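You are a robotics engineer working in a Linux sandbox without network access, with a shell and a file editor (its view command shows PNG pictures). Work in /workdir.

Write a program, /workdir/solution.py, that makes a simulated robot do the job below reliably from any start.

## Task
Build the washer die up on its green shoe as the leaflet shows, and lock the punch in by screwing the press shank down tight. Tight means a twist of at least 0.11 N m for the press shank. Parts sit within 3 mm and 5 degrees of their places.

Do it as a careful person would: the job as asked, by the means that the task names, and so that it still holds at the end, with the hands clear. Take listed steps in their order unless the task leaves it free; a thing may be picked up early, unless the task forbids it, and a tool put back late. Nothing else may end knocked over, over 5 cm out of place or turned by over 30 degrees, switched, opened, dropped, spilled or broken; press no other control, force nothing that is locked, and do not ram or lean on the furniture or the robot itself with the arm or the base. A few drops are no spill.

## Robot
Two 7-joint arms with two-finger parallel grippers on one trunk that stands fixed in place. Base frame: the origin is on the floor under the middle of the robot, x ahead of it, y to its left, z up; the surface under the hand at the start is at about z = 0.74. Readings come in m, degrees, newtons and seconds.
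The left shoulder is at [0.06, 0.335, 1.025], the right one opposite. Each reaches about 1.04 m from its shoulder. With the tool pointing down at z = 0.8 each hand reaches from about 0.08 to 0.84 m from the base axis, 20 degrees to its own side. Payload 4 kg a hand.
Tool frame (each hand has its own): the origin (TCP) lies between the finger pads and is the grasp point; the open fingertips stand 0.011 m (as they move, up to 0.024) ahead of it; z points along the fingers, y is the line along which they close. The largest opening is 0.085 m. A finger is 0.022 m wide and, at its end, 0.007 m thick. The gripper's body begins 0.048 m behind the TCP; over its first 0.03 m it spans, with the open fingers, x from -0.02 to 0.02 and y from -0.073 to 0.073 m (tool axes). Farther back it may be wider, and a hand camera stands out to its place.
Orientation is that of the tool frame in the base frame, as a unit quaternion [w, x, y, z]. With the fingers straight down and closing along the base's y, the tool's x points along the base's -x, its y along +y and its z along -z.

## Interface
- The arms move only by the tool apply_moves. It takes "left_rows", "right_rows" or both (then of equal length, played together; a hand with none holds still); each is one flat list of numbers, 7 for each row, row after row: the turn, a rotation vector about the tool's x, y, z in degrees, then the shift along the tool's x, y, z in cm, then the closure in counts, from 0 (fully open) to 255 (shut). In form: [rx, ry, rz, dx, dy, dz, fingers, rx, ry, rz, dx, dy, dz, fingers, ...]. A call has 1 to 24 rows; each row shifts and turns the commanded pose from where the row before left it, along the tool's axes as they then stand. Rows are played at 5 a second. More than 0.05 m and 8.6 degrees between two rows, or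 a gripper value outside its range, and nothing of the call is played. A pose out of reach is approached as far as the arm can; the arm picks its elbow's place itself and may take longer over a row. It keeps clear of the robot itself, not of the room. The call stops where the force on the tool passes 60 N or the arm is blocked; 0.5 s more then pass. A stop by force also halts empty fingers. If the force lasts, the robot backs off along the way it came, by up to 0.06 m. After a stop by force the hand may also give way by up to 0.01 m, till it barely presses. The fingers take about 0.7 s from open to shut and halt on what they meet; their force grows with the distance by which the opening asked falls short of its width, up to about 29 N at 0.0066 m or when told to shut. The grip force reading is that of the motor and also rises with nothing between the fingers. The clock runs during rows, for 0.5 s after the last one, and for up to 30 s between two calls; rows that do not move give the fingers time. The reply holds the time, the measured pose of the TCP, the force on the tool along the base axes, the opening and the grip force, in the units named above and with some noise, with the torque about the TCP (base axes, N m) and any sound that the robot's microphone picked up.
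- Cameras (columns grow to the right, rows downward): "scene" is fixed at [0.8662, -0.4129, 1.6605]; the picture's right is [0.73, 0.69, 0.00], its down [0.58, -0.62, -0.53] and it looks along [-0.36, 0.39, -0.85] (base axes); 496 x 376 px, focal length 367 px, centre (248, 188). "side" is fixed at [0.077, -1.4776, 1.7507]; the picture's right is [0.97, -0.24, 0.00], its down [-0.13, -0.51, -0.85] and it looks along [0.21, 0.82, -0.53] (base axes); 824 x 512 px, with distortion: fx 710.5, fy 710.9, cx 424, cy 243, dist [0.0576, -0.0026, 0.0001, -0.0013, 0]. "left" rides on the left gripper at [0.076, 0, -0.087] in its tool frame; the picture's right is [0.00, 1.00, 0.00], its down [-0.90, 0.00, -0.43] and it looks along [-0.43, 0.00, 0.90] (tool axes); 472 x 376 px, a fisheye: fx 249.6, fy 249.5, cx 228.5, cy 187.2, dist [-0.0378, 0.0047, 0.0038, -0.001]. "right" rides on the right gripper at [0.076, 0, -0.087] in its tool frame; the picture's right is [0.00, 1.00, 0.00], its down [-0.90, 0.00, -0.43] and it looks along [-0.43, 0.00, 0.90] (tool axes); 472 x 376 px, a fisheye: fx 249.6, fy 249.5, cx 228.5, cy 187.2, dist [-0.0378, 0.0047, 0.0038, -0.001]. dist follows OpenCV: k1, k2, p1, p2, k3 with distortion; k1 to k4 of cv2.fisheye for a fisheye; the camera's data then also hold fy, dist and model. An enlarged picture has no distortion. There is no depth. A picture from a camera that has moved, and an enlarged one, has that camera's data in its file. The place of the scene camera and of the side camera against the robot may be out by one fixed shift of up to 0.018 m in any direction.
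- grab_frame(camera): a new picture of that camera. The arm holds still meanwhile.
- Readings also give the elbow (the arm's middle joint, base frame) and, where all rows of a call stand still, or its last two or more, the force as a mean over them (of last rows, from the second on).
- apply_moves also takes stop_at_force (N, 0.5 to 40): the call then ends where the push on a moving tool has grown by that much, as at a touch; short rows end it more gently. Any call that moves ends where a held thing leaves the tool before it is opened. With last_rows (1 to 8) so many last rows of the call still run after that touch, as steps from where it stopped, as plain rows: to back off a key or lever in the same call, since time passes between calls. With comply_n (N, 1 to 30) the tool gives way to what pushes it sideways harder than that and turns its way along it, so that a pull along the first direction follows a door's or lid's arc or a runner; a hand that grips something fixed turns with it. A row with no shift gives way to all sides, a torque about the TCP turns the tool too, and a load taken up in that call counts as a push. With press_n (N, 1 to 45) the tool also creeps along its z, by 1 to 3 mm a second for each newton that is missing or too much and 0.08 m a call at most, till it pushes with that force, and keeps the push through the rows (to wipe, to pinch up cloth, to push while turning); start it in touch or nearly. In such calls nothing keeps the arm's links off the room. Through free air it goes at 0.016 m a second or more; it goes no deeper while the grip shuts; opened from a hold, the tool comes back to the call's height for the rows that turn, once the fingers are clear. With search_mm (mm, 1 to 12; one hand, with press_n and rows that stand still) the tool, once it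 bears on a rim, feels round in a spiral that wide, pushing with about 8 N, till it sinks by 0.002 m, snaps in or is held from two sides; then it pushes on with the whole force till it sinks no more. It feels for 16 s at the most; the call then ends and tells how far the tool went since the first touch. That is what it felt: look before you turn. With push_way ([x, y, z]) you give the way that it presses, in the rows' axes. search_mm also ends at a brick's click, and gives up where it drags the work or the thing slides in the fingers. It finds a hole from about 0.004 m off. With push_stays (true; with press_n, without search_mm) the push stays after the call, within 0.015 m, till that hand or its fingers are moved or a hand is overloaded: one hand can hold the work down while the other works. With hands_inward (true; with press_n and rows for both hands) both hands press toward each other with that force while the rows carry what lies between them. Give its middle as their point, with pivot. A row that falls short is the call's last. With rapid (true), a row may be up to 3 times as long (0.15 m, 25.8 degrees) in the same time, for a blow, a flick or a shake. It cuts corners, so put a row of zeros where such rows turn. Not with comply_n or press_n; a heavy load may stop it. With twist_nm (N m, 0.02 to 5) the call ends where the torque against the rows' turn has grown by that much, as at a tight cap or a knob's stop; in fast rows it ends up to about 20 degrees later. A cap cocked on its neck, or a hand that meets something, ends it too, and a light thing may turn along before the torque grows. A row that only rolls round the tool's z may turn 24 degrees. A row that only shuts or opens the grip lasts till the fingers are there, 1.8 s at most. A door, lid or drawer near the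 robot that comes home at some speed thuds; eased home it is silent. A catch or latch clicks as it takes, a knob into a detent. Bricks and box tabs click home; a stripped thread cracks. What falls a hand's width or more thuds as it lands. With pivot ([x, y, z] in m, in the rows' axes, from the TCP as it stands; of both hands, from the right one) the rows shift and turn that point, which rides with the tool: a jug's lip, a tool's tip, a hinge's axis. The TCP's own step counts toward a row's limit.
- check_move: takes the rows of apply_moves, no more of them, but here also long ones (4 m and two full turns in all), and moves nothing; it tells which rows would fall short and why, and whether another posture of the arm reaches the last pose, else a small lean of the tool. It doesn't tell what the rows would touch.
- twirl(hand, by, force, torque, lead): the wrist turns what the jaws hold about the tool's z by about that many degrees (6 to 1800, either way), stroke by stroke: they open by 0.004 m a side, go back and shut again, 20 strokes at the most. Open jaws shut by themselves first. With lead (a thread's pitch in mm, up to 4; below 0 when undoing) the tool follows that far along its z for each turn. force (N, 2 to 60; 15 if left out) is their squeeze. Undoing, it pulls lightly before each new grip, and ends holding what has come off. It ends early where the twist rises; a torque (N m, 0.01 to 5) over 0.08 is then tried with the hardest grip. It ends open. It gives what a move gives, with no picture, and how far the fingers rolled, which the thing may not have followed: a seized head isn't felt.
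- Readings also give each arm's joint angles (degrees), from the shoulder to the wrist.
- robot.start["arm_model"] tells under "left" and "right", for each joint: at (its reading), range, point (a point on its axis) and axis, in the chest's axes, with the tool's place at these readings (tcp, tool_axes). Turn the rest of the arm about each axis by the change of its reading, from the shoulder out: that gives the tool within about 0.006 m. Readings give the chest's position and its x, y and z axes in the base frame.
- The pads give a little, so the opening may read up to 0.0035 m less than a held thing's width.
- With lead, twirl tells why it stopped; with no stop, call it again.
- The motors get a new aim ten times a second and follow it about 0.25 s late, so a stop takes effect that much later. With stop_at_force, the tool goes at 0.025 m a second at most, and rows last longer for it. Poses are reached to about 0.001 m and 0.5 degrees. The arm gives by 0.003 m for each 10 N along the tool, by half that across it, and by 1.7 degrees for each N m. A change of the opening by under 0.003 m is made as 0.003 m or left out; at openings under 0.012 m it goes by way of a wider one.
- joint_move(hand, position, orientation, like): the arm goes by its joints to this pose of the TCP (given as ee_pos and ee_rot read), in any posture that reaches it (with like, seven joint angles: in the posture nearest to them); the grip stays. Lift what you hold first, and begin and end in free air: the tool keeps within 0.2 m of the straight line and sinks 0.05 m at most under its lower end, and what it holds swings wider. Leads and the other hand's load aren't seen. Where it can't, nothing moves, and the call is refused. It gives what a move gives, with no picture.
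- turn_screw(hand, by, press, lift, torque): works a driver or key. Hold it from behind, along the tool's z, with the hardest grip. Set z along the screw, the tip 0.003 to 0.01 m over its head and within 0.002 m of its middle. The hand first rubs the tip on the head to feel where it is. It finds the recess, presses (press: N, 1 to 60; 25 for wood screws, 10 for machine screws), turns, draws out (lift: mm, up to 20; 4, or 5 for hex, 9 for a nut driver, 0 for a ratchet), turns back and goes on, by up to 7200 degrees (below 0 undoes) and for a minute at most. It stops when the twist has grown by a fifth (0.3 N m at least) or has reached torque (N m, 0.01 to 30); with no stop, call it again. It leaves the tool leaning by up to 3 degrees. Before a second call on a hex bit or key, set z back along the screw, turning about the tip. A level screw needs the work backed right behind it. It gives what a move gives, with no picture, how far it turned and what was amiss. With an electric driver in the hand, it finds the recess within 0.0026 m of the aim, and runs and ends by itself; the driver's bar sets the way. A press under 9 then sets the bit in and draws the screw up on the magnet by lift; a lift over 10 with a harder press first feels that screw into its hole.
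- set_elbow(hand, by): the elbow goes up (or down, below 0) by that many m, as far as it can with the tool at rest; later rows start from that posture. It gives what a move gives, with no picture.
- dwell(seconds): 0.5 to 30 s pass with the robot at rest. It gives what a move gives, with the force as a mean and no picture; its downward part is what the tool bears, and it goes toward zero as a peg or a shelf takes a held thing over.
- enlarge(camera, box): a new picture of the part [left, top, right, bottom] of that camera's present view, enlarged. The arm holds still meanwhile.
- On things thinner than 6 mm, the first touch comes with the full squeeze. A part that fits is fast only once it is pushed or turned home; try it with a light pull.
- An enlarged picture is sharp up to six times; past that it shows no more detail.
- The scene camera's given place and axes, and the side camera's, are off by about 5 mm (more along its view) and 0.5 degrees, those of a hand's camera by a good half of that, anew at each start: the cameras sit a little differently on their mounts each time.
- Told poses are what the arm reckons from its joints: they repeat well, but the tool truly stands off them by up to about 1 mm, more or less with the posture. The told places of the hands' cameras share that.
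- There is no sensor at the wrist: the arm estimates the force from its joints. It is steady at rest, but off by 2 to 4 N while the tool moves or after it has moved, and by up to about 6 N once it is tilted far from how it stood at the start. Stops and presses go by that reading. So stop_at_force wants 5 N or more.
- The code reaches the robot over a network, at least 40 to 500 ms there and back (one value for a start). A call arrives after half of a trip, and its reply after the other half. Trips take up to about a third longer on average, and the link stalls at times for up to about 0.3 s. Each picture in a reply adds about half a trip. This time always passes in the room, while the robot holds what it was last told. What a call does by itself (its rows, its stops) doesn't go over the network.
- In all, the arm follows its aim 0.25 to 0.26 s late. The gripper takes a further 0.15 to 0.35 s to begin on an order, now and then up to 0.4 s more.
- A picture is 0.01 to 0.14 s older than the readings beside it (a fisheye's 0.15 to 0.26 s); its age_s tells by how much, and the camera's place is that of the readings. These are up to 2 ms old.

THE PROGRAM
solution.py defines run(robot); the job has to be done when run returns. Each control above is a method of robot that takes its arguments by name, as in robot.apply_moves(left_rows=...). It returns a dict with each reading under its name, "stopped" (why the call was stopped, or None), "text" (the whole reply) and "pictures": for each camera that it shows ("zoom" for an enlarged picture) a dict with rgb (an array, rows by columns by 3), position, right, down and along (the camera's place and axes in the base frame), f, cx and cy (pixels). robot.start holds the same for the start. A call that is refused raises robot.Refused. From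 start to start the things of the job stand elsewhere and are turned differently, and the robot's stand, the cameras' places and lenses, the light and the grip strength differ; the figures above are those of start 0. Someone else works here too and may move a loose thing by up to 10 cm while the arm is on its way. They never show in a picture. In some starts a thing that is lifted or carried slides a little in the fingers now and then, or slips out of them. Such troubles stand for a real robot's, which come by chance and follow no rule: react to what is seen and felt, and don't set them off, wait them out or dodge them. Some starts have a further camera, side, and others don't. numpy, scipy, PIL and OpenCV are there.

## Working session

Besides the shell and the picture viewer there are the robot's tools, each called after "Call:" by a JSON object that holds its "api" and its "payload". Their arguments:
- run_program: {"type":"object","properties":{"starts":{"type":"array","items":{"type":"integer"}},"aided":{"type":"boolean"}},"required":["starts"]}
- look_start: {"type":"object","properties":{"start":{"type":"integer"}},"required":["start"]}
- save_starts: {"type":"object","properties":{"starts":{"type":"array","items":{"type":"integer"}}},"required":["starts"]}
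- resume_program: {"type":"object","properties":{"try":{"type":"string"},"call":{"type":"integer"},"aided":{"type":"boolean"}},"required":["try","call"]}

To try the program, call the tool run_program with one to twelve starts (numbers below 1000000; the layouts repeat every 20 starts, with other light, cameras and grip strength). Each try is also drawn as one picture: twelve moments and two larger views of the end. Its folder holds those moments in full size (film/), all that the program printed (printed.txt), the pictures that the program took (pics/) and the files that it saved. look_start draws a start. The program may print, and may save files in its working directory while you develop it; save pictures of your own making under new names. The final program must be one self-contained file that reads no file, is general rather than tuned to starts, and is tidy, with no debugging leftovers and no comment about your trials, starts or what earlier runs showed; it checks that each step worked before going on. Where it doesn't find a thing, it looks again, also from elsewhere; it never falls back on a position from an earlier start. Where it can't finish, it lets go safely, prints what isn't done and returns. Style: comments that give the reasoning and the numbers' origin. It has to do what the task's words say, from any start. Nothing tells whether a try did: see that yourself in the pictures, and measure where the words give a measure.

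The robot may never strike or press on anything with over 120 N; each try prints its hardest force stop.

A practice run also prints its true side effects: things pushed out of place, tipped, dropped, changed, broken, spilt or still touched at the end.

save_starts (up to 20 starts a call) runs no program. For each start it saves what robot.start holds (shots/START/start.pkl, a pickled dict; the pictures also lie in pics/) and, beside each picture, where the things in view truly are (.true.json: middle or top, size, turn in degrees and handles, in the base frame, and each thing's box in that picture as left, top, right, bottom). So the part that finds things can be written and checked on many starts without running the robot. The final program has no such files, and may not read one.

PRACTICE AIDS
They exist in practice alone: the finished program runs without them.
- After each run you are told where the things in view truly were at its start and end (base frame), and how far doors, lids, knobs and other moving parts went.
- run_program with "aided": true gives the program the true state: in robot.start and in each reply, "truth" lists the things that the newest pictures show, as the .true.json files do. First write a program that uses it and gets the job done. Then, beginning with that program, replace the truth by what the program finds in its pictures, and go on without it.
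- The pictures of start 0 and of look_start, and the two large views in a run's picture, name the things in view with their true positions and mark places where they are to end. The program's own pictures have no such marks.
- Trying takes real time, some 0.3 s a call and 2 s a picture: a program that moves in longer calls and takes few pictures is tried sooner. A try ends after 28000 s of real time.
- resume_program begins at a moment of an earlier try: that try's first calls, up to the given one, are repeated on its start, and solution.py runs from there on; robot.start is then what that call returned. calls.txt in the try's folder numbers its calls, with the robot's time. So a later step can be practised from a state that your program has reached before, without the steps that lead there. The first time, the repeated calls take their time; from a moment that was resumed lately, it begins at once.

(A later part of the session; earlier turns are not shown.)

```bash
cd /workdir && cat src/a_geom.py src/b_shapes.py src/c_view.py
```

```text
import collections
import contextlib
import functools
import itertools

import cv2
import numpy as np
from scipy.linalg import block_diag
from scipy.spatial.transform import Rotation

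# ---------------------------------------------------------------- geometry

EX, EY, EZ = np.eye(3)


def unit(v):
    return v / np.maximum(np.linalg.norm(v, axis=-1, keepdims=True), 1e-12)


def turn(axis, degrees):
    return Rotation.from_rotvec(np.radians(degrees) * unit(np.asarray(axis, float))).as_matrix()


def pose(R=np.eye(3), p=(0, 0, 0)):
    T = np.eye(4)
    T[:3, :3], T[:3, 3] = R, p
    return T


def inverse(T):
    return pose(T[:3, :3].T, -T[:3, :3].T @ T[:3, 3])


def apply(T, points):
    return np.asarray(points, float) @ T[:3, :3].T + T[:3, 3]


def shifted(T, by):
    return pose(T[:3, :3], T[:3, 3] + by)


def nudged(T, step):
    """T moved by step[:3] and turned about its own origin by the rotation vector step[3:]."""
    return pose(Rotation.from_rotvec(step[3:]).as_matrix() @ T[:3, :3], T[:3, 3] + step[:3])


def angle(a, b):
    return np.degrees(np.arccos(np.clip((unit(a) * unit(b)).sum(-1), -1, 1)))


def swing(a, b):
    """The shortest rotation that takes the direction a to b."""
    axis = np.cross(a, b)
    if np.linalg.norm(axis) < 1e-9:
        axis = np.cross(a, EX if abs(a[0]) < 0.9 else EY)
    return turn(axis, angle(a, b))


def yaw_of(T):
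    return np.degrees(np.arctan2(T[1, 0], T[0, 0]))


def circle(radius, z, n=8):
    t = np.arange(n) * 2 * np.pi / n
    return np.c_[radius * np.cos(t), radius * np.sin(t), np.full(n, float(z))]


def lattice(xs, ys, zs):
    return np.array(list(itertools.product(xs, ys, zs)), float)


class Shape:
    """A rigid thing: the edges that a camera sees of it, and the solids that it fills.

    boxes:   (x0, x1, y0, y1, z0, z1); their edges are outlines, too
    profile: (radius, z) corners of a turned outline about the z axis, from the bottom up
    rims:    (x, y, z, radius, face z) further circles; a rim shows where its face does
    lines:   further straight edges, as pairs of points
    bulk:    boxes that take up room but give no edges
    colour:  what the points of swatch (inside the thing) look like in a picture
    """

    def __init__(self, name, boxes=(), profile=(), rims=(), lines=(), bulk=(), step=1.5, colour=None, swatch=()):
        self.name, self.profile, self.step = name, np.array(profile, float).reshape(-1, 2), step
        self.colour, self.swatch = colour, np.array(swatch, float)
        self.boxes = np.array(list(boxes) + list(bulk), float).reshape(-1, 3, 2)
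        self.bores = {(x, y, r) for x, y, _, r, _ in rims}
        self.barrels = [(*a, *b) for a, b in zip(profile, profile[1:]) if b[1] > a[1]]
        lines = list(lines)
        for box in self.boxes[:len(boxes)]:
            corners = list(itertools.product(*box))
            lines += [(a, b) for a, b in itertools.combinations(corners, 2)
                      if np.count_nonzero(np.subtract(a, b)) == 1]
        points, tangents, probes = [], [], []
        for a, b in np.array(lines, float).reshape(-1, 2, 3):
            n = max(1, round(np.linalg.norm(b - a) / step / 1.5))
            points.append(a + np.outer((np.arange(n) + 0.5) / n, b - a))
            tangents.append(np.tile(unit(b - a), (n, 1)))
            probes.append(points[-1])
        for x, y, z, r, face in [(0, 0, z, r, z) for r, z in profile] + list(rims):
            t = np.linspace(0, 2 * np.pi, max(16, round(2 * np.pi * r / step)), endpoint=False)
            points.append(np.c_[x + r * np.cos(t), y + r * np.sin(t), np.full(len(t), z)])
            tangents.append(np.c_[-np.sin(t), np.cos(t), 0 * t])
            probes.append(points[-1] + (face - z) * EZ)
        self.points, self.tangents, self.probes = (np.vstack(v) for v in (points, tangents, probes))
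        self.middle = (self.points.min(0) + self.points.max(0)) / 2
        self.radius = np.linalg.norm(self.points - self.middle, axis=1).max()
        self.height = self.points[:, 2].max()

    def hides(self, eye, points, margin=-0.15):
        """Which points lie behind this shape as seen from eye (all in the shape's frame)."""
        ray = points - eye
        ray[np.abs(ray) < 1e-9] = 1e-9
        hidden = np.zeros(len(points), bool)
        for box in self.boxes:
            t0, t1 = (box[:, 0] - margin - eye) / ray, (box[:, 1] + margin - eye) / ray
            enter, leave = np.minimum(t0, t1).max(1), np.maximum(t0, t1).min(1)
            hidden |= np.maximum(enter, 0) < np.minimum(leave, 1)
        if self.barrels:
            r0, z0, r1, z1 = np.array(self.barrels).T[:, :, None]
            a, b = ray[:, 0] ** 2 + ray[:, 1] ** 2, ray[:, :2] @ eye[:2]
            root = np.sqrt(np.maximum(b * b - a * (eye[:2] @ eye[:2] - (np.minimum(r0, r1) + margin) ** 2), 0))
            t0, t1 = (z0 - margin - eye[2]) / ray[:, 2], (z1 + margin - eye[2]) / ray[:, 2]
            enter = np.maximum((-b - root) / a, np.minimum(t0, t1))
            leave = np.minimum((-b + root) / a, np.maximum(t0, t1))
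            hidden |= (np.maximum(enter, 0) < np.minimum(leave, 1)).any(0)
        return hidden

    def outline(self, eye):
        """Points and tangents of the edges and silhouettes that show from eye."""
        points, tangents, probes = [self.points], [self.tangents], [self.probes]
        off, bearing = np.hypot(*eye[:2]), np.arctan2(eye[1], eye[0])
        for r0, z0, r1, z1 in self.barrels:
            if r0 == r1 and z1 - z0 > 3 and off > r0:
                z = np.arange(z0 + 1, z1 - 0.5, self.step)
                for t in bearing + np.arccos(r0 / off) * np.array([-1, 1]):
                    points.append(np.outer(z, EZ) + [r0 * np.cos(t), r0 * np.sin(t), 0])
                    tangents.append(np.tile(EZ, (len(z), 1)))
                    probes.append(points[-1])
        shows = ~self.hides(eye, np.vstack(probes))
        return np.vstack(points)[shows], np.vstack(tangents)[shows]

    def distance(self, points):
        """Signed distance of points (in the shape's frame) from its solids."""
        overs = [np.abs(points - box.mean(1)) - (box[:, 1] - box[:, 0]) / 2 for box in self.boxes]
        off = np.hypot(points[..., 0], points[..., 1])
        overs += [np.stack([off - max(r0, r1), np.abs(points[..., 2] - (z0 + z1) / 2) - (z1 - z0) / 2], -1)
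                  for r0, z0, r1, z1 in self.barrels]
        return np.min([np.linalg.norm(np.maximum(o, 0), axis=-1) + np.minimum(o.max(-1), 0) for o in overs], 0)

    def depth(self, points):
        """How deep points lie in the shape's material, which leaves out its bores."""
        walls = [np.hypot(points[:, 0] - x, points[:, 1] - y) - r for x, y, r in self.bores]
        return np.min([-self.distance(points)] + walls, 0)

    @functools.lru_cache(None)
    def skin(self, spacing):
        """Points on the surface, spacing mm apart at most."""
        def spaced(a, b):
            return np.linspace(a, b, int(np.ceil((b - a) / spacing)) + 1)

        grids = [(lattice(*[spaced(a, b) for a, b in box]), box) for box in self.boxes]
        points = [grid[(grid[:, :, None] == box).any((1, 2))] for grid, box in grids]
        points += [circle(max(r0, r1), z, 12) for r0, z0, r1, z1 in self.barrels for z in spaced(z0, z1)]
        return np.vstack(points)


class Thing:
    """A shape at a pose in the base frame."""

    def __init__(self, shape, T, score=1.0):
        self.shape, self.T, self.score = shape, T, score

    @property
    def centre(self):
        return apply(self.T, self.shape.middle)

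    @property
    def axis(self):
        return self.T[:3, 2]

    def points(self):
        return apply(self.T, self.shape.points)

    def distance(self, points):
        return self.shape.distance(apply(inverse(self.T), points))

    def differs(self, other):
        """Roughly how far this thing's outline lies from that of another of its kind, in mm."""
        mine, theirs = (t.points()[::len(t.shape.points) // 60 + 1] for t in (self, other))
        return np.linalg.norm(mine[:, None] - theirs, axis=2).min(1).max()

    def overlap(self, others):
        """How deep this thing would stick in the table or in one of the others."""
        skin = self.shape.skin(6)
        points = apply(self.T, skin[self.shape.depth(skin) > -0.5])
        return max([TABLE_Z - points[:, 2].min()]
                   + [other.shape.depth(apply(inverse(other.T), points)).max() for other in others])

    def hides(self, eye, points, margin):
        back = inverse(self.T)
        return self.shape.hides(apply(back, eye), apply(back, points), margin)


# ---------------------------------------------------------------- the things of the job
# Sizes in mm, measured in close-up pictures. Origins lie in the middle of the underside.

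TABLE_Z = 740.0
PILLAR_X = 46.0         # pillar holes, either side of the die's middle
SHOE_TOP = 26.0


def bore(x, y, z, radius, chamfer):
    """The two rims of a chamfered hole in a face that looks up."""
    return [(x, y, z, radius + chamfer, z), (x, y, z - chamfer, radius, z)]


SHOE = Shape("shoe", boxes=[(-72, 72, -42, 42, 0, SHOE_TOP), (-95.7, 95.7, -29.7, 29.7, 0, 10)],
             rims=bore(0, 0, SHOE_TOP, 15.25, 1.25) + bore(-PILLAR_X, 0, SHOE_TOP, 8.1, 1.3)
             + bore(PILLAR_X, 0, SHOE_TOP, 8.1, 1.3),
             bulk=[(76, 92, -8, 8, 10, 17), (-92, -76, -8, 8, 10, 17)],      # the bolts that fix it
             step=2, colour="green", swatch=lattice((-55, -20, 20, 55), (-28, 28), [SHOE_TOP]))
RING = Shape("die ring", profile=[(14, 0), (15, 1), (15, 19), (14, 20)],
             rims=[(0, 0, 0, 6.5, 0), (0, 0, 20, 6.5, 20)], colour="steel", swatch=circle(10, 10))
PILLAR = Shape("guide pillar", profile=[(6.5, 0), (8, 1.5), (8, 100.5), (6.5, 102)],
               colour="steel", swatch=lattice([0], [0], (4, 25, 77, 98)))
STRIPPER = Shape("stripper plate", boxes=[(-63.7, 63.7, -19.8, 19.8, 0, 10)],
                 rims=bore(0, 0, 10, 6.8, 1.3) + bore(-PILLAR_X, 0, 10, 8.4, 1.3) + bore(PILLAR_X, 0, 10, 8.4, 1.3),
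                 colour="black", swatch=lattice((-55, -22, 22, 55), (-13, 13), [9]))
SPRING = Shape("die spring", profile=[(14.7, 0), (14.7, 32)], rims=[(0, 0, 0, 8.9, 0), (0, 0, 32, 8.9, 32)],
               colour="red", swatch=circle(11.5, 16))
PLATE = Shape("punch plate", boxes=[(-66, 66, -21.9, 21.9, 0, 12)], profile=[(12, 12), (12, 20.5), (10.6, 22)],
              rims=bore(0, 0, 22, 6.6, 1.25) + [(x, 0, z, 8.5, z) for x in (-PILLAR_X, PILLAR_X) for z in (0, 12)],
              colour="blue", swatch=lattice((-58, -28, 28, 58), (-15, 15), [11]))
PUNCH = Shape("piercing punch", profile=[(5.6, 0), (6.35, 0.8), (6.35, 58.7), (9, 58.7), (9, 67.6), (7.6, 69)],
              colour="steel", swatch=lattice([0], [0], (30, 55, 62, 67)))
SHANK = Shape("press shank", profile=[(17.8, 0), (17.8, 25), (16.8, 26), (12.5, 26), (12.5, 31), (10.4, 33),
                                      (10.4, 37), (12.5, 40), (12.5, 48), (10.5, 50)],
              rims=[(0, 0, 0, 14.2, 0), (0, 0, 1.2, 13, 0)], colour="black", swatch=circle(14, 12))
PILLAR_HOLDER = Shape("pillar holder", boxes=[(-66, 66, -92, 92, 0, 14), (-66, 66, 40, 92, 14, 40)],
                      rims=[(x, 66, 40, 9.3, 40) for x in (-44, 44)], step=3,
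                      colour="wood", swatch=lattice((-45, 0, 45), (-70, -20, 66), [14]))
PLATE_HOLDER = Shape("plate holder", boxes=[(-74, 74, -104, 104, 0, 14), (-74, 0, 52, 104, 14, 44),
                                            (-28, -20, -96, 42, 14, 23), (20, 28, -96, 42, 14, 23)],
                     rims=[(-37.5, 80, 44, 7.2, 44)], step=3,
                     colour="wood", swatch=[(-55, 65, 44), (-15, 92, 44), (20, 90, 14), (55, 60, 14), (55, 92, 14)])
# The leaflet's board (z along it, its print facing -y) with its ruled lines and its plan of the die.
LEAFLET = Shape("leaflet", boxes=[(-210, 210, 0, 3, 0, 292)], bulk=[(-210, 210, 0, 85, 0, 200)],
                lines=[((-200, 0, z), (200, 0, z)) for z in (8, 100, 188)]
                + [((x, 0, z), (x, 0, 276)) for x, z in ((-200, 8), (-100, 100), (0, 8), (100, 100), (200, 8))]
                + [((40, 0, z), (157, 0, z)) for z in (13, 84)] + [((x, 0, 24), (x, 0, 73)) for x in (22, 176)],
                step=4, colour="green", swatch=lattice((60, 100, 140), [0], (21, 76)))
LEAFLET_LEAN = 25.0

# Ends alike: these parts fit either way up.
REVERSIBLE = (RING, PILLAR, SPRING, STRIPPER)
FLAT_TOPPED = (SHOE, PILLAR_HOLDER, PLATE_HOLDER, STRIPPER, PLATE)
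# The round parts, with the tilt at which they lie on their side (the shank rests on its nut and its stem).
LYING = {RING: 90, PILLAR: 90, SPRING: 90, PUNCH: 87, SHANK: 103}

# Where parts may be pinched: height over the foot, and width there. The first serves for fitting the part.
GRIPS = {RING: [(15, 30)], PILLAR: [(85, 16), (51, 16)], STRIPPER: [(5, 39.6)], SPRING: [(22, 29.4)],
         PLATE: [(6, 43.8)], PUNCH: [(64, 18), (38, 12.7)], SHANK: [(24, 35.6), (16, 35.6)]}

# The leaflet's steps. x is along the shoe; over the shoe's underside, the part's foot ends at foot and meets
# its hole or its pillar at mouth. The heights add up from the parts' sizes and the holes' depths.
Seat = collections.namedtuple("Seat", "shape x foot mouth")
SEATS = [Seat(RING, 0, 17, 26), Seat(PILLAR, -PILLAR_X, 5, 26), Seat(PILLAR, PILLAR_X, 5, 26),
         Seat(STRIPPER, 0, 37, 107), Seat(SPRING, -PILLAR_X, 47, 107), Seat(SPRING, PILLAR_X, 47, 107),
         Seat(PLATE, 0, 79, 107), Seat(PUNCH, 0, 43, 101), Seat(SHANK, 0, 97, 112)]
THREAD_LENGTH, THREAD_PITCH = 6.0, 1.5      # from that seat the shank screws down on to the plate
# ---------------------------------------------------------------- pictures and pose fitting

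class View:
    """An enlarged (pinhole) picture. screens are the fingers, which hide part of it.

    mount and offset are the errors of its camera and of its arm; all of an arm's pictures share them.
    """

    def __init__(self, picture, mount, offset, screens=()):
        self.rgb, self.mount, self.offset, self.screens = picture["rgb"], mount, offset, list(screens)
        axes = np.array([picture["right"], picture["down"], picture["along"]]).T
        self.told = pose(Rotation.from_matrix(axes).as_matrix(), 1000 * np.array(picture["position"]))
        # The centre is given in pixel-corner coordinates, arrays count from pixel middles.
        self.f, self.c = picture["f"], np.array([picture["cx"], picture["cy"]]) - 0.5
        self.smooth = cv2.GaussianBlur(self.rgb.astype(np.float32), (0, 0), 1.0)

    @property
    def T(self):
        return shifted(self.told, self.offset) @ nudged(np.eye(4), self.mount)

    def project(self, points):
        """Pixels and depths of points of the base frame."""
        v = apply(inverse(self.T), points)
        depth = np.maximum(v[..., 2], 1.0)
        return v[..., :2] / depth[..., None] * self.f + self.c, depth

    def on_table(self, pixels):
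        """Where the rays through these pixels meet the table's plane: x and y."""
        camera = self.T
        rays = ((pixels - self.c) / self.f) @ camera[:3, :2].T + camera[:3, 2]
        return camera[:2, 3] + rays[..., :2] * (TABLE_Z - camera[2, 3]) / np.minimum(rays[..., 2:], -1e-3)

    def inside(self, pixels, margin=2):
        return ((pixels > margin) & (pixels < np.array(self.rgb.shape[1::-1]) - 1 - margin)).all(-1)

    def sample(self, pixels):
        at = np.asarray(pixels, np.float32)
        grid = at.reshape(at.shape[0], -1, 2)
        return cv2.remap(self.smooth, grid, None, cv2.INTER_LINEAR,
                         borderMode=cv2.BORDER_REPLICATE).reshape(*at.shape[:-1], 3)

    def shows(self, points, others=()):
        """Which points are in the picture and not behind the fingers or other things."""
        good = self.inside(self.project(points)[0])
        eye = self.T[:3, 3]
        for thing, margin in [(t, 1.0) for t in self.screens] + [(t, -0.7) for t in others]:
            good &= ~thing.hides(eye, points, margin)
        return good

    def outline(self, shape, T, others=()):
        points, tangents = shape.outline(apply(inverse(T), self.T[:3, 3]))
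        points, tangents = apply(T, points), tangents @ T[:3, :3].T
        good = self.shows(points, others)
        return points[good], tangents[good]

    def find_edges(self, points, tangents, reach):
        """Looks across each outline point, reach mm either way, for the nearest clear edge.

        Gives the pixel normals, the offsets along them in pixels, the clarity (0 to 1) and the depths.
        """
        at, depth = self.project(points)
        along = unit(self.project(points + 0.1 * tangents)[0] - at)
        normal = along[:, ::-1] * [1, -1]
        span = max(1.6, reach * self.f / depth.mean())
        steps = np.arange(-np.ceil(span) - 2, np.ceil(span) + 3)
        line = at[:, None] + steps[:, None] * normal[:, None]
        left, mid, right = (self.sample(line + s * along[:, None]) for s in (-1.5, 0, 1.5))
        mean = (left + mid + right) / 3
        across = ((mean[:, 2:] - mean[:, :-2]) ** 2).mean(2) / 4
        askew = ((right - left)[:, 1:-1] ** 2).mean(2) / 9
        slope = np.sqrt(np.maximum(across - 2 * askew, 0))
        before, here, after = slope[:, :-2], slope[:, 1:-1], slope[:, 2:]
        # Grain and the table's mottle make slopes of up to about 2 levels a pixel.
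        clarity = here ** 2 / (here ** 2 + 2.5 ** 2) * ((here >= before) & (here > after))
        best = np.argmax(clarity * np.exp(-(steps[2:-2] / span) ** 2), 1)
        k = np.arange(len(at)), best
        bend = np.minimum(before[k] - 2 * here[k] + after[k], -1e-6)
        offset = steps[2:-2][best] + np.clip((before[k] - after[k]) / (2 * bend), -0.5, 0.5)
        return normal, offset, clarity[k], depth


def agreement(shape, T, views, others=()):
    """The share of the shape's outline that the pictures bear out, to 0.5 mm or 1.2 pixels."""
    marks = [np.zeros(30)]      # so that a glimpse of a few points proves nothing
    for view in views:
        points, tangents = view.outline(shape, T, others)
        if len(points) > 5:
            _, offset, clarity, depth = view.find_edges(points, tangents, 0.7)
            marks.append(clarity * np.exp(-(offset / np.maximum(1.2, 0.5 * view.f / depth)) ** 2))
    return np.concatenate(marks).mean()


def fit(shape, T, views, sigma, others=(), reaches=(3, 2, 1.4, 1, 0.7, 0.5), axes=np.eye(3), mount_sigma=None):
    """Moves the pose T till the shape's outline lies on the pictures' edges.

    sigma says how far T may be out: mm along and degrees about the three axes. With
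    mount_sigma the camera's error is solved for as well (all views of one camera then).
    """
    to_middle = pose(p=shape.middle)
    T, moved = T @ to_middle, np.zeros(6)
    spread = np.r_[sigma, (1e-6,) * 6 if mount_sigma is None else mount_sigma] * np.tile([1, 1, 1] + [np.pi / 180] * 3, 2)
    frame = block_diag(axes, axes, np.eye(6))
    for reach in np.repeat(reaches, 2):
        H = frame @ np.diag(spread ** -2.0) @ frame.T
        g = -H @ np.r_[moved, np.zeros(6) if mount_sigma is None else views[0].mount]
        for view in views:
            points, tangents = view.outline(shape, T @ inverse(to_middle), others)
            if len(points) < 6:
                continue
            normal, offset, clarity, depth = view.find_edges(points, tangents, reach)
            camera = view.T
            v = apply(inverse(camera), points)
            # How far an edge moves along its normal, in mm at its depth, as its point moves.
            in_camera = np.c_[normal, -(normal * v[:, :2]).sum(1) / depth]
            in_base = in_camera @ camera[:3, :3].T
            J = np.c_[in_base, np.cross(points - T[:3, 3], in_base), -in_camera, -np.cross(v, in_camera)]
            pixel = depth / view.f
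            error = offset * pixel
            # Neighbouring points err alike, so each counts for little: 0.3 mm and a pixel.
            weight = clarity / (1 + (error / np.maximum(0.5 * reach, 0.6 * pixel)) ** 2) ** 2 / (0.3 ** 2 + pixel ** 2)
            H += J.T @ (J * weight[:, None])
            g += J.T @ (weight * error)
        step = np.linalg.solve(H, g)
        T, moved = nudged(T, step[:6]), moved + step[:6]
        if mount_sigma is not None:
            views[0].mount += step[6:]
    T = T @ inverse(to_middle)
    return Thing(shape, T, agreement(shape, T, views, others))
```

```bash
cd /workdir && cat src/d_search.py hooks.py ed.py anom.sh
```

```text
# ---------------------------------------------------------------- finding things

REACHABLE = (150, 900, -650, 650)       # x0, x1, y0, y1 of what the two hands can reach
FLAT = [5, 5, 1, 0.01, 0.01, 4]         # how far a first match of something lying flat may be out

# The share of an outline that close pictures bear out: some 0.6 for a part, 0.4 for bright steel lying down.
# False matches get up to 0.4 from two pictures and 0.25 from four.
SURE, LIKELY, DOUBTFUL = 0.45, 0.32, 0.18


def colour_mask(rgb, colour):
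    """Where a picture may show that colour. The limits are wide, as the cameras' casts differ."""
    r, g, b = np.moveaxis(rgb + 4, -1, 0)
    if colour == "red":
        return (r > 1.55 * g) & (r > 1.3 * b) & (b > 0.72 * g)
    if colour == "green":
        return (g > 1.04 * r) & (g > 0.92 * b)
    if colour == "blue":
        return (b > 1.3 * r) & (b > 1.12 * g)
    if colour == "wood":
        return (r > 1.04 * g) & (g > 1.07 * b) & (r < 1.55 * g)
    if colour == "black":
        return ((g < 125) & (b > 0.92 * r) & (g < 1.2 * r)) | (g < 40)
    return ~(colour_mask(rgb, "red") | colour_mask(rgb, "blue") & (r < 0.6 * b))


class EdgeMap:
    """A picture's sharp edges, blurred to about grain mm, less those that known things account for."""

    def __init__(self, view, grain, colour, known, table):
        self.view, self.T = view, view.T
        self.scale = min(1.0, 1.5 * (self.T[2, 3] - TABLE_Z) / view.f / grain)
        small = cv2.resize(view.rgb, None, fx=self.scale, fy=self.scale, interpolation=cv2.INTER_AREA)
        small = small.astype(np.float32)
        slopes = []
        for blur in (0.7, 2.2):
            soft = cv2.GaussianBlur(small, (0, 0), blur)
            slopes.append((cv2.Sobel(soft, -1, 1, 0) + 1j * cv2.Sobel(soft, -1, 0, 1)) / 8)
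        fine, coarse = ((np.abs(s) ** 2).mean(2) for s in slopes)
        # Shadows and glare are as steep at the coarse scale as at the fine one; things' edges are not.
        strength = np.maximum(fine - 1.3 * coarse, 0) / (fine + 3.5 ** 2)
        # Squaring doubles the angle, so that an edge counts the same whichever side is the brighter.
        way = (slopes[0] ** 2).mean(2) / (fine + 1e-6) * strength
        rows, columns = (np.indices(fine.shape) + 0.5) / self.scale - 0.5
        spots = view.on_table(np.dstack([columns, rows]))
        free = ((spots > table[::2]) & (spots < table[1::2])).all(-1).astype(np.uint8)
        for thing in known + view.screens:
            self.blank(free, thing, known)
        field = cv2.GaussianBlur(np.dstack([way.real, way.imag]).astype(np.float32) * free[..., None], (0, 0), 0.9)
        self.field = np.dstack([1.8 * field, free.astype(np.float32)])
        gate = colour_mask(cv2.GaussianBlur(small, (0, 0), 0.7), colour)
        if colour in ("steel", "black"):
            # These have no colour of their own to go by, so an edge has to be within 8 mm as well.
            near = 2 * int(12 / grain) + 1
            gate &= cv2.dilate((np.linalg.norm(field, axis=2) > 0.2).astype(np.uint8), np.ones((near, near))) > 0
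        self.gate = np.dstack([gate & (free > 0), np.ones_like(free)]).astype(np.float32)

    def blank(self, free, thing, known):
        shape = thing.shape
        solids = [lattice(*box) for box in shape.boxes[:1 if shape is LEAFLET else None]] or [shape.points]
        if shape in FLAT_TOPPED:        # something may lie on these, so only their own edges go
            points, _ = self.view.outline(shape, thing.T, [k for k in known if k is not thing])
            for pixel in self.pixels(points, np.zeros((1, 3)))[0] if len(points) else ():
                cv2.circle(free, np.round(pixel).astype(int), 2, 0, -1)
            solids = solids[2:] if shape is SHOE else []
        for corners in solids:
            pixels = self.pixels(apply(thing.T, corners), np.zeros((1, 3)))[0]
            hull = cv2.convexHull(np.clip(pixels, -9999, 9999).round().astype(np.int32))
            cv2.fillConvexPoly(free, hull, 0)
            cv2.polylines(free, [hull], True, 0, 3)

    def pixels(self, points, shifts):
        """Where the points fall in this map, for each of the shifts."""
        v = (shifts @ self.T[:3, :3]).astype(np.float32).T[:, :, None] \
            + apply(inverse(self.T), points).astype(np.float32).T[:, None]
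        zoom = np.float32(self.view.f * self.scale) / np.maximum(v[2], 1)
        c = ((self.view.c + 0.5) * self.scale - 0.5).astype(np.float32)
        return np.dstack([v[0] * zoom + c[0], v[1] * zoom + c[1]])

    def colour_votes(self, points, shifts):
        return cv2.remap(self.gate, self.pixels(points, shifts), None, cv2.INTER_NEAREST).sum(1)

    def edge_votes(self, shape, T, shifts):
        """For each shift of the pose T: how much of the outline has an edge, and how much is in view."""
        points, tangents = shape.outline(apply(inverse(T), self.T[:3, 3]))
        pick = np.linspace(0, len(points) - 1, 80).astype(int)
        points, tangents = apply(T, points[pick]), tangents[pick] @ T[:3, :3].T
        along = unit(self.view.project(points + 0.1 * tangents)[0] - self.view.project(points)[0])
        wanted = -(along @ [1, 1j]) ** 2
        found = cv2.remap(self.field, self.pixels(points, shifts), None, cv2.INTER_LINEAR)
        return np.c_[found[..., 0] @ wanted.real + found[..., 1] @ wanted.imag, found[..., 2].sum(1)] / 80


def resting(shape, tilts, spacing, floors=(0,)):
    """Poses at x = y = 0 with the lowest point on each floor, some spacing mm apart at the shape's ends."""
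    round_, rests = not len(shape.boxes), []
    for tilt in tilts:
        lever = shape.radius * (abs(np.sin(np.radians(tilt))) if round_ else 1)
        span = 180 if shape in (SHOE, STRIPPER, PLATE) or (shape in REVERSIBLE and tilt == 90) else 360
        for yaw in np.linspace(0, span, max(1, int(np.radians(span) * lever / spacing)), endpoint=False):
            R = turn(EZ, yaw) @ turn(EY, tilt)
            middle = R @ shape.middle
            rests += [pose(R, [-middle[0], -middle[1], TABLE_Z + floor - (shape.points @ R[2]).min()])
                      for floor in floors]
    return rests


def ground(things, places):
    """How far over the table the flat tops of things stand at these places."""
    heights = np.zeros(len(places))
    for thing in things:
        if thing.axis[2] > 0.99:
            at = apply(inverse(thing.T), places)[:, :2]
            for box in thing.shape.boxes:
                over = ((at > box[:2, 0]) & (at < box[:2, 1])).all(1)
                heights = np.maximum(heights, over * (thing.T[2, 3] + box[2, 1] - TABLE_Z))
    return heights


def search(shape, rests, area, views, grain, known=(), supports=(), table=REACHABLE, keep=5, apart=15):
    """The best matches of a shape, in any of the poses rests, within area (x0, x1, y0, y1).

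    Over supports the poses are raised to their tops. The matches' outlines lie apart mm apart at least.
    """
    maps = [EdgeMap(view, grain, shape.colour, list(known), table) for view in views]
    height = np.mean([apply(T, shape.swatch)[:, 2].mean() for T in rests])
    # The outline is worked out once a tile, as it changes little within one.
    xs, ys = (np.arange(lo, hi + 1e-6, grain) for lo, hi in (area[:2], area[2:]))
    hits = []
    for tile_x, tile_y in itertools.product(*(np.array_split(v, -(-len(v) // 32)) for v in (xs, ys))):
        centre = np.array([tile_x.mean(), tile_y.mean(), 0])
        places = lattice(tile_x, tile_y, [0])
        shifts = places - centre + np.outer(ground(supports, places + TABLE_Z * EZ), EZ)
        glance = lattice(*[np.linspace(-1, 1, 3) * 0.6 * shape.radius] * 2, [height]) + centre
        votes = np.array([m.colour_votes(glance, shifts[::3]).sum(0) for m in maps])
        near = [maps[k] for k in np.argsort(-votes[:, 1])[:3] if votes[k, 1] > 0]
        if votes[:, 0].sum() < 3:
            continue
        for rest in rests:
            T = shifted(rest, centre)
            right, seen = sum(m.colour_votes(apply(T, shape.swatch), shifts) for m in near).T
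            likely = shifts[(right >= 0.55 * seen) & (seen >= 0.5 * len(shape.swatch))]
            if len(likely):
                edges, in_view = sum(m.edge_votes(shape, T, likely) for m in near).T
                marks = edges / (in_view + 0.4)         # a glimpse counts for less than a full view
                for _ in range(3):
                    k = marks.argmax()
                    hits.append(Thing(shape, shifted(T, likely[k]), marks[k]))
                    marks[np.linalg.norm(likely - likely[k], axis=1) < apart] = -1
    best = []
    for hit in sorted(hits, key=lambda h: -h.score)[:100 * keep]:
        if len(best) < keep and hit.score > 0 and all(hit.differs(other) > apart for other in best):
            best += [hit] * bool(shape not in LYING or hit.overlap(known) < 7)
    return best


def table_area(shoe, views, known):
    """The table as x0, x1, y0, y1: in front and at the sides it ends at the first long straight edge."""
    maps = [EdgeMap(view, 3, "steel", known, np.add(REACHABLE, (-20, 20, -20, 20))) for view in views]
    area, distances = list(REACHABLE), np.arange(160, 700, 2)
    for k, way in ((0, -EX), (2, -EY), (3, EY)):
        line = Shape("edge", lines=[(-200 * np.cross(way, EZ), 200 * np.cross(way, EZ))])
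        edges, in_view = sum(m.edge_votes(line, pose(p=shoe.T[:3, 3]), np.outer(distances, way)) for m in maps).T
        share = edges / (in_view + 0.4)
        for distance in distances[share > max(0.18, 0.6 * share.max())][:1]:
            area[k] = (shoe.T[:3, 3] + (distance - 4) * way)[k // 2]
    return tuple(area)


def around(point, reach):
    return point[0] - reach, point[0] + reach, point[1] - reach, point[1] + reach


def overview_matches(shape, views, known, table):
    """Where on the table a thing may be, best first, going by pictures from high up."""
    supports = [thing for thing in known if thing.shape in FLAT_TOPPED]
    if shape in LYING:
        # Pillars and the punch may stand in a holder's socket, which is 30 mm deep.
        rests = resting(shape, [0], 5, (0, -30) if shape in (PILLAR, PUNCH) else (0,))
        rests += resting(shape, [LYING[shape]] + [180] * (shape not in REVERSIBLE) + [40] * (shape is RING), 5)
        hits = search(shape, rests, table, views, 3, known, supports, table, keep=12, apart=10)
        fits = [fit(shape, hit.T, views, [4, 4, 3, 8, 8, 8], known, (2.5, 2, 1.5)) for hit in hits]
        # The search passes over the edges of known things and the fit is the finer, so both have a say.
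        for hit, thing in zip(hits, fits):
            thing.score = np.sqrt(thing.score * hit.score)
    else:
        grain = np.clip(shape.radius / 21, 3, 6)
        rests = resting(shape, [0], 1.6 * grain, (0, 23) if shape in (PLATE, STRIPPER) else (0,))
        if shape is LEAFLET:
            rests = [pose(turn(EZ, yaw) @ turn(EX, -LEAFLET_LEAN), TABLE_Z * EZ) for yaw in range(-136, -43, 2)]
        hits = search(shape, rests, table, views, grain, known, keep=6, apart=8)
        fits = [fit(shape, hit.T, views, FLAT, known, (6, 4, 3, 4, 3, 2)) for hit in hits]
    matches = []
    for thing in sorted(fits, key=lambda t: -t.score):
        if all(np.linalg.norm((thing.centre - other.centre)[:2]) > 20 for other in matches):
            matches.append(thing)
    return matches


def credit(thing, views, known):
    """How well close pictures bear a match out, from 0 to 1.

    A false match often suits one picture, so two at least have to agree. It may also have
    the wrong colour, or stick in something else whose edges it has borrowed.
    """
    shape, swatch = thing.shape, apply(thing.T, thing.shape.swatch)
    marks = [agreement(shape, thing.T, [view], known) for view in views if view.shows(thing.points(), known).sum() > 60]
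    marks += [0.2] * (2 - len(marks))
    colours = np.vstack([view.sample(view.project(swatch)[0])[view.shows(swatch, known)] for view in views])
    coloured = colour_mask(colours, shape.colour).mean() if len(colours) else 1
    return np.prod(marks) ** (1 / len(marks)) * min(1, coloured / 0.4) * np.clip((7 - thing.overlap(known)) / 4, 0, 1)


def neighbours(thing):
    """Poses a few mm from a thing's: shifted across, shifted along, and swung about either end."""
    shape, across = thing.shape, [EX, EY, unit(EX + EY), unit(EX - EY)]
    moves = [pose(p=by * way) for way in across for by in (-5, -2.5, 2.5, 5)]
    moves += [pose(p=by * EZ) for by in (-15, -9, -4, 4, 9, 15)]
    moves += [pose(turn(way, by * 140 / shape.radius), end * EZ) @ pose(p=-end * EZ)
              for way in across for by in (-1, 1) for end in (0, shape.height)]
    return [thing.T @ move for move in moves]


def close_match(guesses, views, known, reach):
    """The pose that close pictures bear out best: a guess, or any tilt on any top within reach of the first."""
    guess, shape = guesses[0], guesses[0].shape

    def settle(T, sigma, reaches=(3, 2, 1.4, 1, 0.7, 0.5)):
        thing = fit(shape, T, views, sigma, known, reaches)
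        return Thing(shape, thing.T, credit(thing, views, known))

    def best_of(starts):
        # Most parts rest just as a start has it, and holding them to that keeps the fit off false edges.
        fits = [settle(start.T, sigma) for start in starts for sigma in ([4, 4, 0.7, 0.3, 0.3, 8], [4, 4, 4, 8, 8, 8])]
        return max(fits, key=lambda thing: thing.score)

    supports = [thing for thing in known if thing.shape in FLAT_TOPPED]
    tops = np.unique(np.round(ground(supports, guess.centre + lattice(*[np.linspace(-1, 1, 5) * (reach + 15)] * 2, [0]))))
    step = np.degrees(4 / shape.radius)
    if shape in LYING:
        level, aslant = [0, LYING[shape], 180], np.arange(step, 90 if shape in REVERSIBLE else 180, 1.5 * step)
    else:
        level, aslant = [0], [-24, -16, -8, 8, 16, 24]
    best = best_of(guesses)
    for tilts in (level, aslant):
        rests = resting(shape, tilts, 4, {0, *tops})
        hits = search(shape, rests, around(guess.centre, reach), views, 2.5, known, keep=10, apart=4)
        best = max(best, best_of(hits or guesses), key=lambda thing: thing.score)
        # Glints on steel make edges, too; fresh starts round about get the fit off them.
        for _ in range(4):
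            fresh = max([settle(T, [2, 2, 2, 3, 3, 3], (1.4, 1, 0.6)) for T in neighbours(best)], key=lambda t: t.score)
            if fresh.score < best.score + 0.02:
                break
            best = fresh
        if best.score > SURE + 0.05:
            break
    return best


def calibrate(shoe, views):
    """Works out a hand camera's mount error from its pictures of the shoe; gives the shoe as it sees it."""
    mount = views[0].mount
    mount[:] = 0
    # Each picture alone puts the shoe somewhere; a shift of the camera has to account for the differences.
    rests = [pose(turn(EZ, by) @ shoe.T[:3, :3], TABLE_Z * EZ) for by in (-2, -1, 0, 1, 2)]
    rows, seen = [], []
    for view in views:
        for hit in search(SHOE, rests, around(shoe.centre, 20), [view], 2, keep=1):
            ray = hit.centre - view.T[:3, 3]
            rows.append(np.c_[np.eye(2), -(np.eye(3) - np.outer(ray, EZ) / ray[2])[:2] @ view.T[:3, :3]])
            seen.append(hit.T[:2, 3] - shoe.T[:2, 3])
    # One of the pictures may have misled, so each is left out in turn.
    firsts = [np.zeros(5)]
    for k in range(len(rows)):
        A = np.vstack(rows[:k] + rows[k + 1:] + [np.c_[np.zeros((3, 2)), 0.2 * np.eye(3)]])
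        firsts.append(np.linalg.lstsq(A, np.concatenate(seen[:k] + seen[k + 1:] + [np.zeros(3)]), rcond=None)[0])
    results = []
    for first in firsts:
        mount[:] = *first[2:], 0, 0, 0
        start = pose(shoe.T[:3, :3], [*(shoe.T[:2, 3] + first[:2]), TABLE_Z])
        # The told mount is good to about 3 mm and 0.3 degrees, the told height of the hand to under 1 mm.
        found = fit(SHOE, start, views, [10, 10, 0.7, 0.01, 0.01, 5], reaches=(4, 3, 2, 1.4, 1, 0.7, 0.5),
                    mount_sigma=[2, 2, 3.5, 0.3, 0.3, 0.3])
        results.append((found, mount.copy()))
    found, mount[:] = max(results, key=lambda result: result[0].score)
    return found


def match_in_hand(held, tool, view, known):
    """Where a part sits in the fingers now. The pads let it slide along them and turn between them, no more."""
    axes, pinch = tool[:3, :3], pose(p=15 * EZ)
    best, best_mark = held, -np.inf
    for x, z, by in itertools.product((0, -4, 4), (0, -4, 4, 8, 12), (0, -10, 10)):
        start = tool @ pinch @ pose(turn(EY, by), (x, 0, z)) @ inverse(pinch) @ held.T
        found = fit(held.shape, start, [view], [1, 0.2, 2, 0.3, 3, 0.3], known, (2, 1.4, 1, 0.7), axes)
        found = Thing(held.shape, inverse(tool) @ found.T, found.score)
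        mark = found.score - 0.006 * np.linalg.norm(found.points() - held.points(), axis=1).max()
        if mark > best_mark:
            best, best_mark = found, mark
    return best


def found_again(thing, views, known):
    """The thing as a new survey shows it, or None if it has gone. Small parts are better known from close up."""
    small = thing.shape in LYING
    sigma, reaches = ([1.5, 1.5, 0.5, 1, 1, 1], (2, 1.5)) if small else (FLAT, (6, 4, 3, 2))
    found = fit(thing.shape, thing.T, views, sigma, known, reaches)
    if found.score > 0.25 and not (small and found.differs(thing) > 6):
        return thing if small else found
# dev only: logging wrappers
import pickle,time,traceback
np.set_printoptions(precision=1,suppress=True,linewidth=190)
LOG=[];TR={};CTX={}
LF=open('log.txt','w');_print=print;SAID=[]
def P(*a): _print(f'[{CTX.get("t",0):6.1f}]',*a,flush=True,file=LF)
def print(*a): P('>>>',*a);SAID.append(' '.join(map(str,a)))
def vdict(v): return dict(rgb=v.rgb,told=shifted(v.told,v.offset),f=v.f,c=v.c,mount=v.mount.copy(),screens=[(round(2*t.shape.boxes[0,1,0]),t.T) for t in v.screens])
def tl(ts): return [(t.shape.name,t.T,t.score) for t in ts]
def terr(th):
    c=[t for t in CTX.get('truth') or [] if t['name']==th.shape.name]
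    if not c: return 'no truth'
    t=min(c,key=lambda t:np.linalg.norm(np.array(t['centre'])*1000-th.centre))
    return f"err {th.centre-np.array(t['centre'])*1000} true tilt {t['tilt']}"
def desc(th): return f"{th.shape.name} at {th.centre} tilt {angle(th.axis,EZ):.1f} score {th.score:.2f} {terr(th)}" if th else 'None'
class Spy:
    def __init__(s,r): s.r=r;s.start=r.start;s.Refused=r.Refused
    def __getattr__(s,n):
        def f(**k):
            r=getattr(s.r,n)(**k)
            if 'time_s' in r: CTX['t']=r['time_s']
            if n in('apply_moves','dwell'):
                for h in('left','right'): TR.setdefault(h,[]).append((r['time_s'],r[h+'_ee_pos'],r[h+'_ee_rot'],r[h+'_joint angles'],r[h+'_elbow']))
                CTX['last']=r
            if n=='enlarge': CTX['truth']=r.get('truth')
            if n=='check_move':
                if 'every row is in reach' not in r['text']: P('   check:',r['text'][:200].replace('\n',' '),CTX['last'][list(k)[0][:-5]+'_joint angles'],np.array(list(k.values())[0]).reshape(-1,7)[:,:6].round().tolist()[:4])
            elif r.get('stopped') or n in('twirl','joint_move') or 'search_mm' in k:
                h=k.get('hand') or ('left' if 'left_rows' in k else 'right')
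                extra=[l for l in r['text'].split('\n') if not l.startswith(('left_','right_','chest','time_s'))]
                P('   ',n,h,np.array(r[h+'_ee_pos'])*1000,'F',np.array(r[h+'_contact_force']),np.array(r[h+'_joint angles']).round(),' '.join(l for l in extra if 'allow a turn' not in l)[:200])
            elif 'sound' in r.get('text','') : P('    sound',[l for l in r['text'].split('\n') if 'sound' in l])
            return r
        return f
def wrap(name):
    def deco(g):
        old=globals()[name]; globals()[name]=lambda *a,**k:g(old,*a,**k)
    return deco
def wrapm(name):
    def deco(g):
        old=getattr(Job,name); setattr(Job,name,lambda *a,**k:g(old,*a,**k))
    return deco
@wrap('close_match')
def _(old,guesses,views,known,reach):
    t=time.process_time();r=old(guesses,views,known,reach);P(f'  close({len(views)}) {desc(r)} from {guesses[0].centre} {time.process_time()-t:.0f}s')
    LOG.append(dict(tag='close',t=CTX['t'],guesses=tl(guesses),views=[vdict(v) for v in views],known=tl(known),r=tl([r]),truth=CTX.get('truth')));return r
@wrap('match_in_hand')
def _(old,held,tool,view,known):
    r=old(held,tool,view,known);d=r.centre-held.centre
    P(f'  inhand d {d} ang {np.degrees(Rotation.from_matrix(r.T[:3,:3]@held.T[:3,:3].T).as_rotvec())} {desc(Thing(r.shape,tool@r.T,r.score))}')
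    LOG.append(dict(tag='hand',t=CTX['t'],held=tl([held]),tool=tool,views=[vdict(view)],known=tl(known),r=tl([r]),truth=CTX.get('truth')));return r
@wrap('fit')
def _(old,shape,T,views,sigma,*a,**k):
    r=old(shape,T,views,sigma,*a,**k)
    if CTX.get('pick'):
        P(f'  hover d {r.T[:3,3]-T[:3,3]} {desc(r)}');LOG.append(dict(tag='hover',t=CTX['t'],guesses=[(shape.name,T,1)],views=[vdict(v) for v in views],known=tl(a[0]),r=tl([r]),truth=CTX.get('truth')))
    return r
@wrap('calibrate')
def _(old,shoe,views):
    r=old(shoe,views);P(f'calib({len(views)}) {r.T[:3,3]} yaw {yaw_of(r.T):.2f} score {r.score:.2f} mount {views[0].mount[:3]} {np.degrees(views[0].mount[3:])}')
    LOG.append(dict(tag='calib',t=CTX['t'],guesses=tl([shoe]),views=[vdict(v) for v in views],known=[],r=tl([r])));return r
@wrap('overview_matches')
def _(old,shape,views,known,table):
    t=time.process_time();r=old(shape,views,known,table);P(f' overview {shape.name}:',*[f'{x.centre.round()} {x.score:.2f}' for x in r[:3]],f'{time.process_time()-t:.0f}s');return r
@wrap('found_again')
def _(old,th,views,known):
    r=old(th,views,known)
    if not r: P(' gone:',th.shape.name,th.centre)
    elif r.differs(th)>3+th.shape.step*2: P(' moved:',th.shape.name,th.centre,r.centre)
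    return r
@wrapm('survey')
def _(old,s):
    P('SURVEY');r=old(s);LOG.append(dict(tag='survey',t=CTX['t'],views=[vdict(v) for v in r],known=tl(s.things),r=[]));return r
@wrapm('plan')
def _(old,s,part):
    t=time.process_time();r=old(s,part);g=r.grasp;a=r.arm
    P(f"PLAN {part.shape.name} {a.side} final={r.final} pitch {g.pitch} w {g.width} cost {g.cost:.1f} pick {r.pick[:3,3]} lean {angle(r.pick[:3,2],-EZ):.0f} {np.array(a.posture(r.pick)).round()} place {r.place[:3,3]} lean {angle(r.place[:3,2],-EZ):.0f} {np.array(a.posture(r.place)).round()} {time.process_time()-t:.0f}s");return r
@wrapm('pick')
def _(old,s,plan,part):
    CTX['pick']=True
    try: return old(s,plan,part)
    finally: CTX['pick']=False;P(f'  picked gap {plan.arm.gap:.1f} joints {plan.arm.joints.round()}')
@wrapm('let_go')
def _(old,s,arm):
    P(f'  let go: foot {(arm.T@arm.held.T)[:3,3] if arm.held else None} F {np.array(arm.readings[arm.side+"_contact_force"])} joints {arm.joints.round()}');return old(s,arm)
_run=run
def run(robot):
    t=time.process_time()
    try: _run(Spy(robot))
    except Exception: print(traceback.format_exc())
    print(f'END t={CTX["t"]:.0f} cpu={time.process_time()-t:.0f}');_print(' | '.join(s.replace('Trying again: ','')[-300:] for s in SAID))
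    for l in LOG:
        for v in l['views']: v['rgb']=cv2.imencode('.png',v['rgb'])[1]
    pickle.dump(LOG,open('log.pkl','wb'));pickle.dump(TR,open('trace.pkl','wb'))
A,B,C,D,E,F,G,H=['/workdir/src/'+n+'.py' for n in 'a_geom b_shapes c_view d_search e_arm f_plan g_job'.split()]+['/workdir/hooks.py']
def sub(f,a,b):
    s=open(f).read(); assert s.count(a)==1,(f,a,s.count(a)); open(f,'w').write(s.replace(a,b))
def between(f,a,b,new):
    s=open(f).read(); i=s.index(a); j=s.index(b,i+1) if b else len(s); open(f,'w').write(s[:i]+new+s[j:])
#!/bin/bash
# context round mishaps
grep -v overview runs/$1/log.txt | cut -c1-210 | grep -B${2:-4} -A${3:-2} -E '>>> (Trying|Stopped)'
```

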